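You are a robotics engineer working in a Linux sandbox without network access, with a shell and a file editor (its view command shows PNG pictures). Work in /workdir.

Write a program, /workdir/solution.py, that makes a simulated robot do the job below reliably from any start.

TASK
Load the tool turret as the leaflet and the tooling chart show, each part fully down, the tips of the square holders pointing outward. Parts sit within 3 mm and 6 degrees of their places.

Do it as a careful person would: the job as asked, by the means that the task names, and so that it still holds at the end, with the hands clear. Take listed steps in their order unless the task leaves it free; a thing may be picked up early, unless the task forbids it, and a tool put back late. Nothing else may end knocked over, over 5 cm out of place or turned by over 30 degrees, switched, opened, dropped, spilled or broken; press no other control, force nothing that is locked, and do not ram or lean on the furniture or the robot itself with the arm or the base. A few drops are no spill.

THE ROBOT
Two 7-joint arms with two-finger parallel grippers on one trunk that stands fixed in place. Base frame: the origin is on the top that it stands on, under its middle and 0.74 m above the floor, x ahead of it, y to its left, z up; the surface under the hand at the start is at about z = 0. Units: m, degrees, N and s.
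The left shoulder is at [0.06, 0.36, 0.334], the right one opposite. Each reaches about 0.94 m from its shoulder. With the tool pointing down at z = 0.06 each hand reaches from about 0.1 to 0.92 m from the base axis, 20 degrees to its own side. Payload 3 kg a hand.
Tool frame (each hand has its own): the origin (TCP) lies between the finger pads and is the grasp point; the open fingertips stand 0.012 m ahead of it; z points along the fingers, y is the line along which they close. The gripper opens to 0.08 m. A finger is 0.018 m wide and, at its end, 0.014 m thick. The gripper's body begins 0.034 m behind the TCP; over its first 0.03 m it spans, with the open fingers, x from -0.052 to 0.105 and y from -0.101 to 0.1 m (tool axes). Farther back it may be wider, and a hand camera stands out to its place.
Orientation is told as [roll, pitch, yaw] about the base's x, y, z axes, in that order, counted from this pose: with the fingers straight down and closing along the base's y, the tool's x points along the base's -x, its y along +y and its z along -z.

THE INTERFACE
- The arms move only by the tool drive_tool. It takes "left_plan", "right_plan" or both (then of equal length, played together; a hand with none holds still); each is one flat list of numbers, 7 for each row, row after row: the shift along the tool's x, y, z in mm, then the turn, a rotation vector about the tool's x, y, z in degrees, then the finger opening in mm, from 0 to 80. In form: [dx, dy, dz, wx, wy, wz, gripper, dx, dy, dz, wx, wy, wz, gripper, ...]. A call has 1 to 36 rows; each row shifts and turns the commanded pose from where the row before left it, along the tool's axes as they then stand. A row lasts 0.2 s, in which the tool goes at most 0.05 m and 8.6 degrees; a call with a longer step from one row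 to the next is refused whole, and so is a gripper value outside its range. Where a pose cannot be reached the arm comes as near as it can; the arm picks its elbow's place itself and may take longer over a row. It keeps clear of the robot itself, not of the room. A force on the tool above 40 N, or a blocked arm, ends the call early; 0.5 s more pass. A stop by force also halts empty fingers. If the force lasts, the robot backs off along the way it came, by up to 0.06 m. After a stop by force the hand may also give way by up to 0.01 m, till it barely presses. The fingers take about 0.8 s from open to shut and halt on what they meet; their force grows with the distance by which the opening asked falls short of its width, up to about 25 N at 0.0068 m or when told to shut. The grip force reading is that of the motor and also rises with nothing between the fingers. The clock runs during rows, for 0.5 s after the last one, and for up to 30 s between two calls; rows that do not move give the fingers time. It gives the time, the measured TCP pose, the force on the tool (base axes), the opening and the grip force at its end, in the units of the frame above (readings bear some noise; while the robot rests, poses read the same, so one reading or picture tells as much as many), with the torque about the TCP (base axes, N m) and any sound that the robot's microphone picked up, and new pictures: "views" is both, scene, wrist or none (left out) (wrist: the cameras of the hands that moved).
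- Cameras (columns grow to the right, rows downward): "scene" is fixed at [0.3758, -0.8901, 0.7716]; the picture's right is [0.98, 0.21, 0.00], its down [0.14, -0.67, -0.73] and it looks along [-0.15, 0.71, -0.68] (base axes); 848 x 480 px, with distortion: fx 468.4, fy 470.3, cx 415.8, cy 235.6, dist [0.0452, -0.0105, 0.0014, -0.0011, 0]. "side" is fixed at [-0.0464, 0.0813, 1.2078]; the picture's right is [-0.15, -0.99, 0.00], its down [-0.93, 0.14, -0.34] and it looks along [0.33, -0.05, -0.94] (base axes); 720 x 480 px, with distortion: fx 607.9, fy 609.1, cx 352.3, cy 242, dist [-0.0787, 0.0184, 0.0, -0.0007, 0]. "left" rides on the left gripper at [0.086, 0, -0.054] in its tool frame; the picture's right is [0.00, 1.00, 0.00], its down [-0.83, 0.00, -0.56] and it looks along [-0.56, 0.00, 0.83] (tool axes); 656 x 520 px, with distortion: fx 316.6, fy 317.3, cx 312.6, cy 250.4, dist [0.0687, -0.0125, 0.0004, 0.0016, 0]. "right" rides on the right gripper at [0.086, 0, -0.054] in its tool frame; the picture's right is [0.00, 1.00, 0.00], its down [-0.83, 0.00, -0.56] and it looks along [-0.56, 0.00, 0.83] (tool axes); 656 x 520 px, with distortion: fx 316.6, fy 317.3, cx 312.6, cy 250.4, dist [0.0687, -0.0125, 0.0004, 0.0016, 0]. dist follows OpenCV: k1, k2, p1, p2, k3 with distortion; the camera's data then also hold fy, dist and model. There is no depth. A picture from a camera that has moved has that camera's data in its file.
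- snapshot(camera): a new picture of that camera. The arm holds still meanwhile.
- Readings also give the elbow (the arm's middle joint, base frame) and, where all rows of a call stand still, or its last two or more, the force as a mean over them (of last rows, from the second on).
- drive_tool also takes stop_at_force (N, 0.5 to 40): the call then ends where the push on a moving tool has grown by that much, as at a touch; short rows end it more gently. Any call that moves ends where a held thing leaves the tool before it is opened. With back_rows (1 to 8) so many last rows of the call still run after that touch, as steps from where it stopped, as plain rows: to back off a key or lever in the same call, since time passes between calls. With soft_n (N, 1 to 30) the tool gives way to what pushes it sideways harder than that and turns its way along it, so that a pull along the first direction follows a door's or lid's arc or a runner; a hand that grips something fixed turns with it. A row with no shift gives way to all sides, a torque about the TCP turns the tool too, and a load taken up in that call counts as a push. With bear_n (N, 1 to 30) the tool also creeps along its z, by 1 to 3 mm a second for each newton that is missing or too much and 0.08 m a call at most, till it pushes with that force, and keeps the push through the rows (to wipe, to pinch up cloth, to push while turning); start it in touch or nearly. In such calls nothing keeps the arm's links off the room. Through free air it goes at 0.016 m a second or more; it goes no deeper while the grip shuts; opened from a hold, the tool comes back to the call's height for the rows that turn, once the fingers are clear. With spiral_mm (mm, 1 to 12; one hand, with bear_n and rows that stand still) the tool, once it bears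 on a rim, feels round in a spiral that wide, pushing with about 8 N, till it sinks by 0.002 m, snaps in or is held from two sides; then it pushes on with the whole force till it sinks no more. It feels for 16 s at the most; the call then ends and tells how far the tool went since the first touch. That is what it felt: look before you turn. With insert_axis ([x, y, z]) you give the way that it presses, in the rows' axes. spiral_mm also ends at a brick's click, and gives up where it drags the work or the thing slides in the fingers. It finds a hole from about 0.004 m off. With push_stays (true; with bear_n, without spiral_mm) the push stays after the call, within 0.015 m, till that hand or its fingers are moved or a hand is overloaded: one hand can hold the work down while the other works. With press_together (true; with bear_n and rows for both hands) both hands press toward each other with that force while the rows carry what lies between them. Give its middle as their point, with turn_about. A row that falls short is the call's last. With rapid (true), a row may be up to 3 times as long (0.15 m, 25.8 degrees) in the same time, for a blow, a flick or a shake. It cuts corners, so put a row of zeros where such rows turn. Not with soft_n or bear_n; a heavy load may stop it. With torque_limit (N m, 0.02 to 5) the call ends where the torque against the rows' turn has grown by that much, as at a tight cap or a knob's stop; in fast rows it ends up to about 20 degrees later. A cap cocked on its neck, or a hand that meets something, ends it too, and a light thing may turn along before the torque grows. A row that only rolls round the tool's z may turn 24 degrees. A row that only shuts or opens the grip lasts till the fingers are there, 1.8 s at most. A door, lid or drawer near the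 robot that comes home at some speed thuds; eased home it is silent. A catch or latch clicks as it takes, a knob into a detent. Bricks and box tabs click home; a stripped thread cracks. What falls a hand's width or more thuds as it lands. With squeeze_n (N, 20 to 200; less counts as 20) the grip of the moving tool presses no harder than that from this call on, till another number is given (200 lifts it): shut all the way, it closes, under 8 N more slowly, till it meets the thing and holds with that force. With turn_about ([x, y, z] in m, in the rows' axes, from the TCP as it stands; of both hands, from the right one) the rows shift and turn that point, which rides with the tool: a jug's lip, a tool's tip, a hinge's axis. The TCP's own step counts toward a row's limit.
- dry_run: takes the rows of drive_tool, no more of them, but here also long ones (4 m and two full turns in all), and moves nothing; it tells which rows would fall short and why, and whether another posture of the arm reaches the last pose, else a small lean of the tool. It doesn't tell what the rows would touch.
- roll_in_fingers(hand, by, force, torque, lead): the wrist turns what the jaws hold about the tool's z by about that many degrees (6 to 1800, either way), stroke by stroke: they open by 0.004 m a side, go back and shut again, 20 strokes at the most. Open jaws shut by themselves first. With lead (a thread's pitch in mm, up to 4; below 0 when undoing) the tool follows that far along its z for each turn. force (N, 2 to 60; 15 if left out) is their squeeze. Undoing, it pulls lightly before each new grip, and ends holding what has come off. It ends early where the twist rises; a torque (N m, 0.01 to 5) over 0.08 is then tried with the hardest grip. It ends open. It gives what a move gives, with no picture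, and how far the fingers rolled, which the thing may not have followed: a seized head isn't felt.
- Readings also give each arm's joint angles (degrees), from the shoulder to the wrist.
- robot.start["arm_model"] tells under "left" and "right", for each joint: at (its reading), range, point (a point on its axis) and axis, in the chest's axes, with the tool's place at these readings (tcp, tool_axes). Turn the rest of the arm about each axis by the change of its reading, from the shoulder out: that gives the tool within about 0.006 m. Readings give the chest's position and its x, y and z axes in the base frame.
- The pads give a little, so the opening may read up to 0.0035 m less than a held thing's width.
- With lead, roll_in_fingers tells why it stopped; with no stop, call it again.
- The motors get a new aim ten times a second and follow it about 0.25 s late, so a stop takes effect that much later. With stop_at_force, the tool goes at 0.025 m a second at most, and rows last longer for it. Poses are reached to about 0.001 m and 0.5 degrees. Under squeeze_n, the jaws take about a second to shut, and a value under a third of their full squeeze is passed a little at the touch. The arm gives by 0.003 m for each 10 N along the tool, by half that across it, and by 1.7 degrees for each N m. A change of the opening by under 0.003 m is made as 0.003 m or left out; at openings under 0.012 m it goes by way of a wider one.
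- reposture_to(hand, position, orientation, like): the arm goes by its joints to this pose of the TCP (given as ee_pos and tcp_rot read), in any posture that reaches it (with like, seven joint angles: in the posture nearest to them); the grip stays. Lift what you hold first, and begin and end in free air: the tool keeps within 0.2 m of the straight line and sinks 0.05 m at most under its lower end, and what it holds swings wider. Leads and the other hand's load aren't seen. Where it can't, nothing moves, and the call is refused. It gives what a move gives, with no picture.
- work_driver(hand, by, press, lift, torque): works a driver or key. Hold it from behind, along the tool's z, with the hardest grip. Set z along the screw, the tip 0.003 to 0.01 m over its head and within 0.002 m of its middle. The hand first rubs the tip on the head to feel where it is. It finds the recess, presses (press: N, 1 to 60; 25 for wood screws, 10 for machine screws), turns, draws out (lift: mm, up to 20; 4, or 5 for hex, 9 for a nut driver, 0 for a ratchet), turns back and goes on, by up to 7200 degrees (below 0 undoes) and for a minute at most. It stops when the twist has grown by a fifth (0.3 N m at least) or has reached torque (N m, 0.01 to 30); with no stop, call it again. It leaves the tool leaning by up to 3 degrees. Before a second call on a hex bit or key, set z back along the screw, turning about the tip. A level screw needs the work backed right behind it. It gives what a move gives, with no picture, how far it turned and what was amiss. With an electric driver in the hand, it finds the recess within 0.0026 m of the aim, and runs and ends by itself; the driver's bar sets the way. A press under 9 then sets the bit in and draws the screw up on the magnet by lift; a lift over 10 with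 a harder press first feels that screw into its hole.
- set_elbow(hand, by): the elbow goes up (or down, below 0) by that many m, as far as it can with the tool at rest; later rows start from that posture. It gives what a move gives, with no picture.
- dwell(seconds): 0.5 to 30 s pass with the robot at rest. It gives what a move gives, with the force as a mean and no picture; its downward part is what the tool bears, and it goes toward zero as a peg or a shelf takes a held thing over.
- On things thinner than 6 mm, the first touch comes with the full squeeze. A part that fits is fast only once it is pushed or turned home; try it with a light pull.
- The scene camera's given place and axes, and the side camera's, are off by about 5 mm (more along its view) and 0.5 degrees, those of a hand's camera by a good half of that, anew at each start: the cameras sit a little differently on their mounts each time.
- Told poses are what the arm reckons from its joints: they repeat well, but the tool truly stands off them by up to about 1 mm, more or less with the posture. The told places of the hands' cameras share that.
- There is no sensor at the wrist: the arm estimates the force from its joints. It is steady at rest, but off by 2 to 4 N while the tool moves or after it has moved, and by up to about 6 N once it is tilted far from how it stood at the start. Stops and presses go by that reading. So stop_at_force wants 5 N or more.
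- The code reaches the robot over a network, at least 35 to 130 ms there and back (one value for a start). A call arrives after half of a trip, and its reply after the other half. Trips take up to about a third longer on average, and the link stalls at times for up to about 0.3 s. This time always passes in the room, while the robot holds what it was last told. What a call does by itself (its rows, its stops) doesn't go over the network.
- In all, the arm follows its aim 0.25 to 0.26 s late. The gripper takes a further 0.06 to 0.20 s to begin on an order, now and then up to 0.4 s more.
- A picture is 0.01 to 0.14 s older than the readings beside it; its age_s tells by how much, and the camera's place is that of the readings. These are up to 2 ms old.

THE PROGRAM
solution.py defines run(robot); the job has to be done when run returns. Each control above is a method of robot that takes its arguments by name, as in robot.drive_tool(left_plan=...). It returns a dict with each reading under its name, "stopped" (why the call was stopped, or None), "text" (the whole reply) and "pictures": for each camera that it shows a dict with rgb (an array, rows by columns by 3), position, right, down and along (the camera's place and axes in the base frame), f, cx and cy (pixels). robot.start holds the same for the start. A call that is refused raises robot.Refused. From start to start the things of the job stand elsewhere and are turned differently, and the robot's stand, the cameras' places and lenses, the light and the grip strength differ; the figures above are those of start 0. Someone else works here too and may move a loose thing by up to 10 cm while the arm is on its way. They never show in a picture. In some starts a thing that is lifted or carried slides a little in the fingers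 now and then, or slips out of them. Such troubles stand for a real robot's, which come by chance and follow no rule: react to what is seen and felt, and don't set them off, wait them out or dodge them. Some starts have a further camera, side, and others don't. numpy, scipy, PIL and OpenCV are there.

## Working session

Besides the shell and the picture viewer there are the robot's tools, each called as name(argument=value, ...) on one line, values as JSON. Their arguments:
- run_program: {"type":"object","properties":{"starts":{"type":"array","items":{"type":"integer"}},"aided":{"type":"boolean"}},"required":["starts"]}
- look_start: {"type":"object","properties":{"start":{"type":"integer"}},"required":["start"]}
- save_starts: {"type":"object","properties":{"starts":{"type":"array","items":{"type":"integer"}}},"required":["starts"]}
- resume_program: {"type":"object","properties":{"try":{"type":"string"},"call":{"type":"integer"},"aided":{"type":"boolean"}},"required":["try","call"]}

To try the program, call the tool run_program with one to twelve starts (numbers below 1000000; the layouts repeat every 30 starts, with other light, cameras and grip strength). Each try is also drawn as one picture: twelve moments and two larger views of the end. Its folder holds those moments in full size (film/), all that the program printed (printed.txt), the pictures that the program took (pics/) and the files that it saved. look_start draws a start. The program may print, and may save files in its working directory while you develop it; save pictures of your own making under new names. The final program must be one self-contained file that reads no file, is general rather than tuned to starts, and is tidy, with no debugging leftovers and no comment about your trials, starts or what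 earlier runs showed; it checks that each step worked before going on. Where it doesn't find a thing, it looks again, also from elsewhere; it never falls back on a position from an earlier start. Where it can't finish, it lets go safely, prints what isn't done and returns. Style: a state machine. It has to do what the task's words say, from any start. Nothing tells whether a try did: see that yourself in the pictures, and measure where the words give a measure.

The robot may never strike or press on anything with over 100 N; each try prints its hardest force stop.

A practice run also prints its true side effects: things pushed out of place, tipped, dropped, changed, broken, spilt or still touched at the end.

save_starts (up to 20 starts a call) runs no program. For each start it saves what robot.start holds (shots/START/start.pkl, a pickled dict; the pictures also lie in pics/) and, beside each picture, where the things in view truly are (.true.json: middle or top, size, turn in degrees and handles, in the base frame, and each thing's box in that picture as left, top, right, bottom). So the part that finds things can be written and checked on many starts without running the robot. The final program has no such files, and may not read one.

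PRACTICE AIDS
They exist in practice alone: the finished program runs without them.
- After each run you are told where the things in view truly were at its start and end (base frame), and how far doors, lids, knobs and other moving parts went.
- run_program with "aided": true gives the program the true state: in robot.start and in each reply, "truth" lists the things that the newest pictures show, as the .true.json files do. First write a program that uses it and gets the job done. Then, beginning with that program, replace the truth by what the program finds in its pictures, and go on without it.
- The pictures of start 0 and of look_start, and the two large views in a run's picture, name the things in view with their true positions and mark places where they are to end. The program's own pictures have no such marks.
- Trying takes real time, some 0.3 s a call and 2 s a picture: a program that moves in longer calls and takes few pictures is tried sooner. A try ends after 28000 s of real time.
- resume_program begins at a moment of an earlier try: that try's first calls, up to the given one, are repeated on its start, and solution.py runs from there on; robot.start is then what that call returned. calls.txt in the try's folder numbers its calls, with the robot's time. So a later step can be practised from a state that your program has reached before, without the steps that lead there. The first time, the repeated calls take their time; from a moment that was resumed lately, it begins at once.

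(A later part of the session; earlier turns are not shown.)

```bash
cd /workdir; cat > dev/truth.py <<'E'
import json, glob
def truth(s):
    d={}
    for f in glob.glob(f'/workdir/shots/{s}/pics/*.true.json'):
        for t in json.load(open(f))['things']:
            d[(t['name'],tuple(t['centre']))]=t
    return sorted(d.values(), key=lambda t:t['name'])
if __name__=='__main__':
    import collections
    c=collections.defaultdict(list)
    for s in range(30):
        for t in truth(s): c[t['name']].append((s,t))
    for n,l in c.items():
        print('==',n,len(l), {tuple(t['size']) for s,t in l}, {tuple(t['foot_top_z']) for s,t in l}, {t['tilt'] for s,t in l}, {k for s,t in l for k in t})
        print('  ',' '.join(f"{s}:({t['centre'][0]:.3f},{t['centre'][1]:.3f},{t['yaw']:.0f})" for s,t in l))
E
python3 dev/truth.py
```

```text
== blanking stopper 59 {(0.034, 0.034, 0.044)} {(-0.013, 0.046), (-0.006, 0.052), (-0.014, 0.046), (0.0, 0.044), (-0.01, 0.042)} {0, 180, 70, 159} {'name', 'size', 'centre', 'box', 'yaw', 'tilt', 'foot_top_z'}
   0:(0.386,0.254,129) 0:(0.122,-0.160,-76) 1:(0.343,0.490,-117) 1:(0.163,0.026,116) 2:(0.431,0.101,-39) 2:(0.410,-0.450,-103) 3:(0.206,0.072,-26) 3:(0.421,-0.413,102) 4:(0.438,0.391,75) 4:(0.288,-0.492,87) 5:(0.300,0.260,-90) 5:(0.132,-0.199,-148) 6:(0.452,0.314,-162) 6:(0.438,-0.119,135) 7:(0.163,0.054,173) 7:(0.432,-0.276,122) 8:(0.207,0.144,36) 8:(0.315,-0.473,-159) 9:(0.210,0.066,-24) 9:(0.467,-0.117,41) 10:(0.333,0.384,176) 10:(0.320,-0.595,-2) 11:(0.317,0.294,-107) 11:(0.183,-0.616,-98) 12:(0.409,0.044,109) 12:(0.339,-0.341,-88) 13:(0.181,-0.123,-21) 13:(0.459,-0.511,-113) 14:(0.159,0.186,0) 15:(0.223,0.085,37) 15:(0.197,-0.322,169) 16:(0.176,0.069,-57) 16:(0.204,-0.011,24) 17:(0.439,0.534,125) 17:(0.446,-0.111,158) 18:(0.177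,0.718,98) 18:(0.107,0.108,92) 19:(0.388,0.321,-59) 19:(0.357,-0.361,81) 20:(0.444,0.251,27) 20:(0.213,-0.160,-88) 21:(0.233,0.289,-1) 21:(0.212,0.072,-7) 22:(0.174,0.219,-40) 22:(0.364,-0.265,162) 23:(0.293,0.193,-161) 23:(0.154,-0.468,-160) 24:(0.167,0.244,-60) 24:(0.371,-0.566,123) 25:(0.369,0.254,42) 25:(0.153,-0.096,-141) 26:(0.171,-0.087,160) 26:(0.469,-0.530,-49) 27:(0.212,0.277,43) 27:(0.167,-0.296,-170) 28:(0.155,0.581,72) 28:(0.445,0.029,-62) 29:(0.187,0.278,-50) 29:(0.446,-0.342,81)
== boring bar 30 {(0.02, 0.02, 0.092)} {(0.004, 0.096)} {0} {'name', 'size', 'centre', 'box', 'yaw', 'tilt', 'foot_top_z'}
   0:(0.332,0.441,-74) 1:(0.336,0.405,-92) 2:(0.328,0.205,-92) 3:(0.423,0.317,-94) 4:(0.362,0.390,-90) 5:(0.318,0.488,-102) 6:(0.368,0.633,-87) 7:(0.334,0.411,-84) 8:(0.411,0.415,-94) 9:(0.456,0.394,-121) 10:(0.444,0.316,-91) 11:(0.388,0.207,-82) 12:(0.433,0.228,-90) 13:(0.324,0.205,-116) 14:(0.316,0.409,-108) 15:(0.372,0.417,-112) 16:(0.390,0.290,-88) 17:(0.385,0.602,-97) 18:(0.329,0.646,-86) 19:(0.272,0.536,-85) 20:(0.390,0.331,-88) 21:(0.462,0.594,-111) 22:(0.393,0.327,-91) 23:(0.381,0.421,-89) 24:(0.373,0.290,-90) 25:(0.319,0.525,-63) 26:(0.441,0.212,-112) 27:(0.339,0.576,-51) 28:(0.486,0.606,-109) 29:(0.376,0.305,-93)
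== leaflet 27 {(0.42, 0.193, 0.265)} {(0.0, 0.265)} {0} {'name', 'size', 'centre', 'box', 'yaw', 'tilt', 'foot_top_z'}
   0:(0.609,0.120,-84) 1:(0.637,0.026,-84) 2:(0.595,-0.124,-90) 3:(0.622,-0.080,-93) 4:(0.625,0.003,-91) 5:(0.590,0.209,-97) 6:(0.639,0.318,-90) 7:(0.657,0.010,-87) 8:(0.628,0.028,-98) 9:(0.617,0.102,-86) 10:(0.626,-0.015,-91) 12:(0.579,-0.184,-84) 13:(0.631,-0.145,-87) 14:(0.555,0.074,-85) 15:(0.630,0.128,-94) 16:(0.637,-0.068,-95) 19:(0.647,0.162,-93) 20:(0.607,-0.047,-95) 21:(0.626,0.233,-86) 22:(0.626,-0.081,-83) 23:(0.530,0.047,-86) 24:(0.607,-0.087,-92) 25:(0.601,0.075,-91) 26:(0.575,-0.094,-89) 27:(0.642,0.102,-93) 28:(0.656,0.241,-91) 29:(0.625,0.012,-92)
== reamer 30 {(0.013, 0.013, 0.09)} {(0.004, 0.094)} {0} {'name', 'size', 'centre', 'yaw', 'tilt', 'foot_top_z'}
   0:(0.315,-0.400,-90) 1:(0.302,-0.412,-92) 2:(0.318,-0.622,-102) 3:(0.334,-0.510,-90) 4:(0.325,-0.398,-89) 5:(0.370,-0.317,-107) 6:(0.319,-0.190,-90) 7:(0.400,-0.428,-62) 8:(0.344,-0.403,-92) 9:(0.320,-0.402,-75) 10:(0.289,-0.524,-86) 11:(0.306,-0.601,-91) 12:(0.358,-0.599,-81) 13:(0.335,-0.608,-93) 14:(0.276,-0.398,-96) 15:(0.299,-0.396,-95) 16:(0.376,-0.530,-56) 17:(0.204,-0.215,-116) 18:(0.276,-0.146,-91) 19:(0.319,-0.296,-93) 20:(0.227,-0.499,-83) 21:(0.327,-0.190,-91) 22:(0.312,-0.488,-91) 23:(0.269,-0.389,-93) 24:(0.335,-0.491,-85) 25:(0.261,-0.364,-90) 26:(0.344,-0.602,-95) 27:(0.376,-0.343,-113) 28:(0.315,-0.200,-90) 29:(0.331,-0.497,-88)
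== reducing sleeve 58 {(0.028, 0.028, 0.038)} {(-0.001, 0.042), (0.0, 0.038), (-0.001, 0.041)} {0, 9, 8} {'name', 'size', 'centre', 'box', 'yaw', 'tilt', 'foot_top_z'}
   0:(0.419,0.176,107) 0:(0.067,-0.235,-113) 1:(0.272,0.174,-74) 1:(0.109,-0.181,-173) 2:(0.408,0.160,163) 2:(0.169,-0.583,143) 3:(0.454,0.198,-85) 3:(0.407,-0.252,110) 4:(0.213,0.382,-18) 4:(0.388,-0.483,135) 5:(0.399,0.472,-3) 5:(0.116,-0.064,85) 6:(0.469,0.581,29) 6:(0.191,-0.051,-145) 7:(0.502,0.196,-45) 7:(0.210,-0.030,37) 8:(0.492,0.418,31) 8:(0.482,-0.328,-50) 9:(0.194,0.386,-42) 9:(0.486,-0.359,-10) 10:(0.159,-0.033,119) 10:(0.223,-0.232,-77) 11:(0.474,-0.036,161) 11:(0.269,-0.714,-154) 12:(0.324,0.297,-88) 12:(0.215,-0.641,-3) 13:(0.081,0.021,102) 13:(0.384,-0.545,26) 14:(0.377,0.184,135) 14:(0.366,-0.134,-141) 15:(0.187,0.408,-62) 15:(0.486,-0.074,100) 16:(0.101,0.236,35) 17:(0.192,0.405,-153) 17:(0.206,0.063,-104) 18:(0.434,0.697,126) 18:(0.366,0.102,60) 19:(0.148,0.240,-78) 19:(0.090,-0.198,-147) 20:(0.193,0.340,-56) 20:(0.425,-0.570,27) 21:(0.226,0.625,-44) 21:(0.319,-0.268,-121) 22:(0.464,0.378,171) 22:(0.316,-0.526,99) 23:(0.220,-0.135,160) 24:(0.458,0.377,-24) 24:(0.216,-0.561,-13) 25:(0.450,0.475,120) 25:(0.376,-0.199,4) 26:(0.127,0.186,-155) 26:(0.194,-0.251,-103) 27:(0.405,0.400,175) 27:(0.171,-0.005,-56) 28:(0.096,0.652,-144) 28:(0.188,-0.213,136) 29:(0.489,0.218,-68) 29:(0.242,-0.233,102)
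== round tool holder 120 {(0.039, 0.039, 0.068)} {(-0.008, 0.047), (0.0, 0.068)} {0, 90} {'name', 'size', 'centre', 'box', 'yaw', 'tilt', 'foot_top_z'}
   0:(0.475,0.374,93) 0:(0.187,0.090,-27) 0:(0.339,-0.485,-4) 0:(0.463,-0.157,-68) 1:(0.438,0.209,-131) 1:(0.189,0.139,34) 1:(0.273,-0.136,54) 1:(0.474,-0.103,-155) 2:(0.467,0.169,-80) 2:(0.225,-0.036,-98) 2:(0.241,-0.349,-98) 2:(0.437,-0.378,69) 3:(0.111,0.163,104) 3:(0.163,0.063,-106) 3:(0.130,-0.452,92) 3:(0.457,-0.545,59) 4:(0.194,0.140,-76) 4:(0.556,0.282,-115) 4:(0.120,-0.217,74) 4:(0.205,-0.066,-19) 5:(0.135,0.598,-51) 5:(0.129,0.045,176) 5:(0.395,-0.178,-53) 5:(0.432,-0.072,-13) 6:(0.200,0.269,20) 6:(0.453,0.464,83) 6:(0.452,-0.014,-118) 6:(0.107,0.187,-156) 7:(0.380,0.157,105) 7:(0.171,0.248,0) 7:(0.476,-0.304,25) 7:(0.196,-0.149,-144) 8:(0.113,0.144,-175) 8:(0.194,-0.088,104) 8:(0.409,-0.174,-77) 8:(0.175,-0.181,35) 9:(0.228,0.180,-80) 9:(0.104,0.187,-173) 9:(0.396,-0.160,-21) 9:(0.441,-0.235,25) 10:(0.215,0.292,128) 10:(0.175,0.168,93) 10:(0.440,-0.583,65) 10:(0.406,-0.233,158) 11:(0.470,-0.107,45) 11:(0.177,0.206,-62) 11:(0.463,-0.628,-122) 11:(0.373,-0.369,-10) 12:(0.215,-0.132,29) 12:(0.413,-0.080,-59) 12:(0.153,-0.496,101) 12:(0.462,-0.515,116) 13:(0.470,-0.058,146) 13:(0.183,-0.269,-28) 13:(0.144,-0.614,63) 13:(0.451,-0.292,-132) 14:(0.152,0.043,7) 14:(0.393,0.103,-103) 14:(0.431,-0.432,135) 14:(0.205,-0.161,59) 15:(0.106,0.181,166) 15:(0.327,0.174,12) 15:(0.211,-0.525,-149) 15:(0.126,-0.207,-31) 16:(0.492,0.207,-90) 16:(0.278,0.034,52) 16:(0.410,-0.313,-92) 16:(0.188,-0.094,66) 17:(0.183,0.702,-173) 17:(0.415,0.356,-90) 17:(0.198,0.135,17) 17:(0.146,0.213,-2) 18:(0.533,0.641,91) 18:(0.401,0.348,-75) 18:(0.186,0.164,71) 18:(0.430,-0.018,-179) 19:(0.473,0.191,40) 19:(0.336,0.246,-58) 19:(0.190,0.040,6) 19:(0.452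,-0.121,65) 20:(0.445,0.023,37) 20:(0.424,0.114,-18) 20:(0.258,-0.222,148) 20:(0.176,-0.012,155) 21:(0.093,0.585,-49) 21:(0.442,0.484,114) 21:(0.120,-0.142,-156) 21:(0.416,-0.062,168) 22:(0.254,0.038,67) 22:(0.438,0.007,-41) 22:(0.237,-0.210,120) 22:(0.126,-0.089,-163) 23:(0.366,0.172,-17) 23:(0.276,0.528,49) 23:(0.159,-0.107,-14) 23:(0.003,-0.185,-180) 24:(0.195,0.047,110) 24:(0.402,0.059,6) 24:(0.195,-0.159,69) 24:(0.463,-0.235,86) 25:(0.149,0.072,133) 25:(0.186,0.173,55) 25:(0.152,-0.005,-70) 25:(0.219,-0.080,91) 26:(0.179,0.259,-172) 26:(0.092,0.074,-60) 26:(0.214,-0.305,176) 26:(0.382,-0.384,147) 27:(0.144,0.203,150) 27:(0.458,0.288,-12) 27:(0.155,-0.217,54) 27:(0.215,-0.068,179) 28:(0.177,0.211,-105) 28:(0.460,0.301,-15) 28:(0.213,0.125,81) 28:(0.289,0.030,-70) 29:(0.242,0.044,-55) 29:(0.426,0.193,0) 29:(0.423,-0.424,131) 29:(0.064,-0.217,-158)
== square tool holder 60 {(0.064, 0.04, 0.065)} {(0.0, 0.04), (0.0, 0.065)} {0, 90} {'name', 'size', 'centre', 'box', 'yaw', 'tilt', 'foot_top_z'}
   0:(0.155,0.210,-62) 0:(0.295,-0.329,-10) 1:(0.192,0.262,-68) 1:(0.132,-0.050,-26) 2:(0.182,-0.210,-7) 2:(0.129,-0.489,80) 3:(0.542,0.189,-134) 3:(0.174,-0.168,155) 4:(0.242,0.470,-67) 4:(0.130,-0.073,173) 5:(0.105,0.177,-69) 5:(0.193,-0.035,-81) 6:(0.100,0.539,65) 6:(0.075,0.103,58) 7:(0.277,0.142,-25) 7:(0.184,-0.248,31) 8:(0.433,0.139,162) 8:(0.260,-0.129,-69) 9:(0.426,0.234,-52) 9:(0.125,-0.123,-131) 10:(0.375,0.059,-85) 10:(0.157,-0.239,-88) 11:(0.105,0.018,96) 11:(0.452,-0.306,-105) 12:(0.547,0.135,54) 12:(0.264,-0.736,155) 13:(0.170,-0.052,-6) 13:(0.117,-0.532,122) 14:(0.391,0.300,55) 14:(0.123,-0.157,-162) 15:(0.450,0.248,-164) 15:(0.140,0.009,-95) 16:(0.323,0.418,-72) 16:(0.127,-0.201,147) 17:(0.149,0.532,-156) 17:(0.347,0.041,88) 18:(0.090,0.573,-20) 18:(0.229,0.081,-173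) 19:(0.441,0.419,54) 19:(0.302,-0.040,153) 20:(0.175,0.091,-85) 20:(0.456,-0.446,-175) 21:(0.324,0.345,171) 21:(0.152,-0.011,26) 22:(0.422,0.111,-48) 22:(0.449,-0.569,139) 23:(0.087,0.083,-145) 23:(0.391,-0.282,-76) 24:(0.115,-0.058,-113) 24:(0.196,-0.236,-22) 25:(0.422,0.334,-66) 25:(0.419,-0.447,-160) 26:(0.080,-0.124,75) 26:(0.463,-0.400,0) 27:(0.438,0.196,-43) 27:(0.365,-0.065,-2) 28:(0.292,0.377,-23) 28:(0.458,-0.132,119) 29:(0.088,0.151,159) 29:(0.154,-0.124,-122)
== stock stop 30 {(0.032, 0.032, 0.068)} {(-0.009, 0.037), (0.0, 0.068)} {0, 83} {'name', 'size', 'centre', 'box', 'yaw', 'tilt', 'foot_top_z'}
   0:(0.217,-0.474,35) 1:(0.478,-0.170,8) 2:(0.330,-0.368,111) 3:(0.166,-0.270,-48) 4:(0.237,-0.129,-174) 5:(0.080,-0.134,-49) 6:(0.328,-0.283,57) 7:(0.205,-0.341,105) 8:(0.472,-0.511,-140) 9:(0.224,-0.156,-29) 10:(0.428,-0.454,-129) 11:(0.206,-0.247,85) 12:(0.410,-0.349,-149) 13:(0.376,-0.428,56) 14:(0.241,-0.492,41) 15:(0.373,-0.469,160) 16:(0.266,-0.220,96) 17:(0.127,0.063,115) 18:(0.141,-0.188,37) 19:(0.452,-0.229,-130) 20:(0.430,-0.253,12) 21:(0.434,0.069,-162) 22:(0.079,-0.471,-79) 23:(0.323,-0.488,-164) 24:(0.178,-0.425,150) 25:(0.422,-0.082,16) 26:(0.158,-0.572,-11) 27:(0.489,0.026,124) 28:(0.462,-0.296,139) 29:(0.365,-0.585,76)
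== tooling chart 18 {(0.34, 0.193, 0.265)} {(0.0, 0.265)} {0} {'name', 'size', 'centre', 'box', 'yaw', 'tilt', 'foot_top_z'}
   0:(0.644,-0.378,-88) 3:(0.628,-0.552,-78) 4:(0.614,-0.449,-104) 6:(0.610,-0.147,-94) 8:(0.641,-0.428,-91) 9:(0.639,-0.345,-90) 11:(0.646,-0.550,-92) 13:(0.597,-0.547,-90) 14:(0.584,-0.438,-85) 15:(0.604,-0.411,-82) 16:(0.652,-0.535,-87) 17:(0.650,-0.213,-93) 19:(0.598,-0.249,-92) 20:(0.616,-0.486,-92) 22:(0.640,-0.530,-97) 26:(0.647,-0.588,-84) 28:(0.629,-0.202,-99) 29:(0.610,-0.488,-99)
== twist drill 30 {(0.012, 0.012, 0.116)} {(0.004, 0.12)} {0} {'name', 'size', 'centre', 'box', 'yaw', 'tilt', 'foot_top_z'}
   0:(0.279,0.426,-74) 1:(0.281,0.407,-92) 2:(0.273,0.207,-92) 3:(0.368,0.321,-94) 4:(0.307,0.390,-90) 5:(0.264,0.500,-102) 6:(0.313,0.630,-87) 7:(0.279,0.405,-84) 8:(0.356,0.418,-94) 9:(0.409,0.422,-121) 10:(0.389,0.317,-91) 11:(0.334,0.199,-82) 12:(0.378,0.228,-90) 13:(0.275,0.228,-116) 14:(0.263,0.426,-108) 15:(0.321,0.438,-112) 16:(0.335,0.288,-88) 17:(0.330,0.609,-97) 18:(0.274,0.643,-86) 19:(0.218,0.532,-85) 20:(0.335,0.329,-88) 21:(0.411,0.614,-111) 22:(0.338,0.328,-91) 23:(0.326,0.420,-89) 24:(0.318,0.290,-90) 25:(0.270,0.500,-63) 26:(0.390,0.232,-112) 27:(0.296,0.541,-51) 28:(0.434,0.624,-109) 29:(0.321,0.307,-93)
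== tool stand 9 {(0.052, 0.162, 0.032)} {(0.0, 0.032)} {0} {'name', 'size', 'centre', 'box', 'yaw', 'tilt', 'foot_top_z'}
   1:(0.281,0.407,-92) 5:(0.264,0.500,-102) 10:(0.389,0.317,-91) 14:(0.263,0.426,-108) 16:(0.376,-0.530,-56) 18:(0.274,0.643,-86) 23:(0.326,0.420,-89) 25:(0.270,0.500,-63) 27:(0.296,0.541,-51)
== holder stand 9 {(0.132, 0.132, 0.038)} {(0.0, 0.038)} {0} {'name', 'size', 'centre', 'box', 'yaw', 'tilt', 'foot_top_z'}
   2:(0.295,-0.475,-90) 7:(0.295,0.275,-90) 11:(0.295,-0.475,-90) 12:(0.295,-0.475,-90) 17:(0.295,-0.075,-90) 18:(0.245,0.525,-90) 21:(0.295,0.475,-90) 23:(0.245,0.275,-90) 24:(0.295,-0.375,-90)
```

```bash
cd /workdir; python3 - <<'E'
import sys; sys.path.insert(0,'dev')
from truth import truth
for s in range(30):
    for t in truth(s):
        if t['tilt']!=0 or (t['foot_top_z'][0] not in (0.0,0.004)): print(s,t)
E
cat > dev/mont.py <<'E'
import cv2, numpy as np, sys
def mont(files, out, cols=2, scale=1.0, labels=None):
    ims=[cv2.imread(f) if isinstance(f,str) else f for f in files]
    if scale!=1: ims=[cv2.resize(i,None,fx=scale,fy=scale,interpolation=cv2.INTER_AREA if scale<1 else cv2.INTER_CUBIC) for i in ims]
    h=max(i.shape[0] for i in ims); w=max(i.shape[1] for i in ims)
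    rows=(len(ims)+cols-1)//cols
    M=np.zeros((rows*h,cols*w,3),np.uint8)
    for k,i in enumerate(ims):
        if i.ndim==2: i=cv2.cvtColor(i,cv2.COLOR_GRAY2BGR)
        r,c=divmod(k,cols); M[r*h:r*h+i.shape[0],c*w:c*w+i.shape[1]]=i
        if labels: cv2.putText(M,str(labels[k]),(c*w+4,r*h+16),0,0.5,(0,255,255),1)
    cv2.imwrite(out,M)
if __name__=='__main__':
    mont(sys.argv[4:],sys.argv[1],int(sys.argv[2]),float(sys.argv[3]),labels=[a.split('/')[-1] for a in sys.argv[4:]])
E
python3 - <<'E'
import sys; sys.path.insert(0,'/workdir/dev')
from mont import mont
for k,ss in enumerate([range(2,8),range(8,14),range(14,20),range(20,26)]):
    mont([f'/workdir/shots/{s}/pics/000_scene.png' for s in ss],f'/workdir/view/m{k}.png',2,1,labels=list(ss))
E
```

```text
3 {'name': 'blanking stopper', 'centre': [0.206, 0.072, 0.022], 'size': [0.034, 0.034, 0.044], 'yaw': -26.0, 'tilt': 180, 'foot_top_z': [0.0, 0.044]}
3 {'name': 'stock stop', 'centre': [0.166, -0.27, 0.014], 'size': [0.032, 0.032, 0.068], 'yaw': -48.0, 'tilt': 83, 'foot_top_z': [-0.009, 0.037]}
4 {'name': 'reducing sleeve', 'centre': [0.213, 0.382, 0.02], 'size': [0.028, 0.028, 0.038], 'yaw': -18.0, 'tilt': 9, 'foot_top_z': [-0.001, 0.042]}
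7 {'name': 'blanking stopper', 'centre': [0.432, -0.276, 0.016], 'size': [0.034, 0.034, 0.044], 'yaw': 122.0, 'tilt': 70, 'foot_top_z': [-0.014, 0.046]}
13 {'name': 'square tool holder', 'centre': [0.117, -0.532, 0.02], 'size': [0.064, 0.04, 0.065], 'yaw': 122.0, 'tilt': 90, 'foot_top_z': [0.0, 0.04]}
15 {'name': 'round tool holder', 'centre': [0.327, 0.174, 0.02], 'size': [0.039, 0.039, 0.068], 'yaw': 12.0, 'tilt': 90, 'foot_top_z': [-0.008, 0.047]}
22 {'name': 'blanking stopper', 'centre': [0.364, -0.265, 0.016], 'size': [0.034, 0.034, 0.044], 'yaw': 162.0, 'tilt': 70, 'foot_top_z': [-0.014, 0.046]}
22 {'name': 'reducing sleeve', 'centre': [0.316, -0.526, 0.02], 'size': [0.028, 0.028, 0.038], 'yaw': 99.0, 'tilt': 8, 'foot_top_z': [-0.001, 0.041]}
23 {'name': 'blanking stopper', 'centre': [0.293, 0.193, 0.023], 'size': [0.034, 0.034, 0.044], 'yaw': -161.0, 'tilt': 159, 'foot_top_z': [-0.006, 0.052]}
25 {'name': 'blanking stopper', 'centre': [0.153, -0.096, 0.016], 'size': [0.034, 0.034, 0.044], 'yaw': -141.0, 'tilt': 70, 'foot_top_z': [-0.01, 0.042]}
27 {'name': 'square tool holder', 'centre': [0.365, -0.065, 0.02], 'size': [0.064, 0.04, 0.065], 'yaw': -2.0, 'tilt': 90, 'foot_top_z': [0.0, 0.04]}
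28 {'name': 'blanking stopper', 'centre': [0.155, 0.581, 0.016], 'size': [0.034, 0.034, 0.044], 'yaw': 72.0, 'tilt': 70, 'foot_top_z': [-0.013, 0.046]}
```

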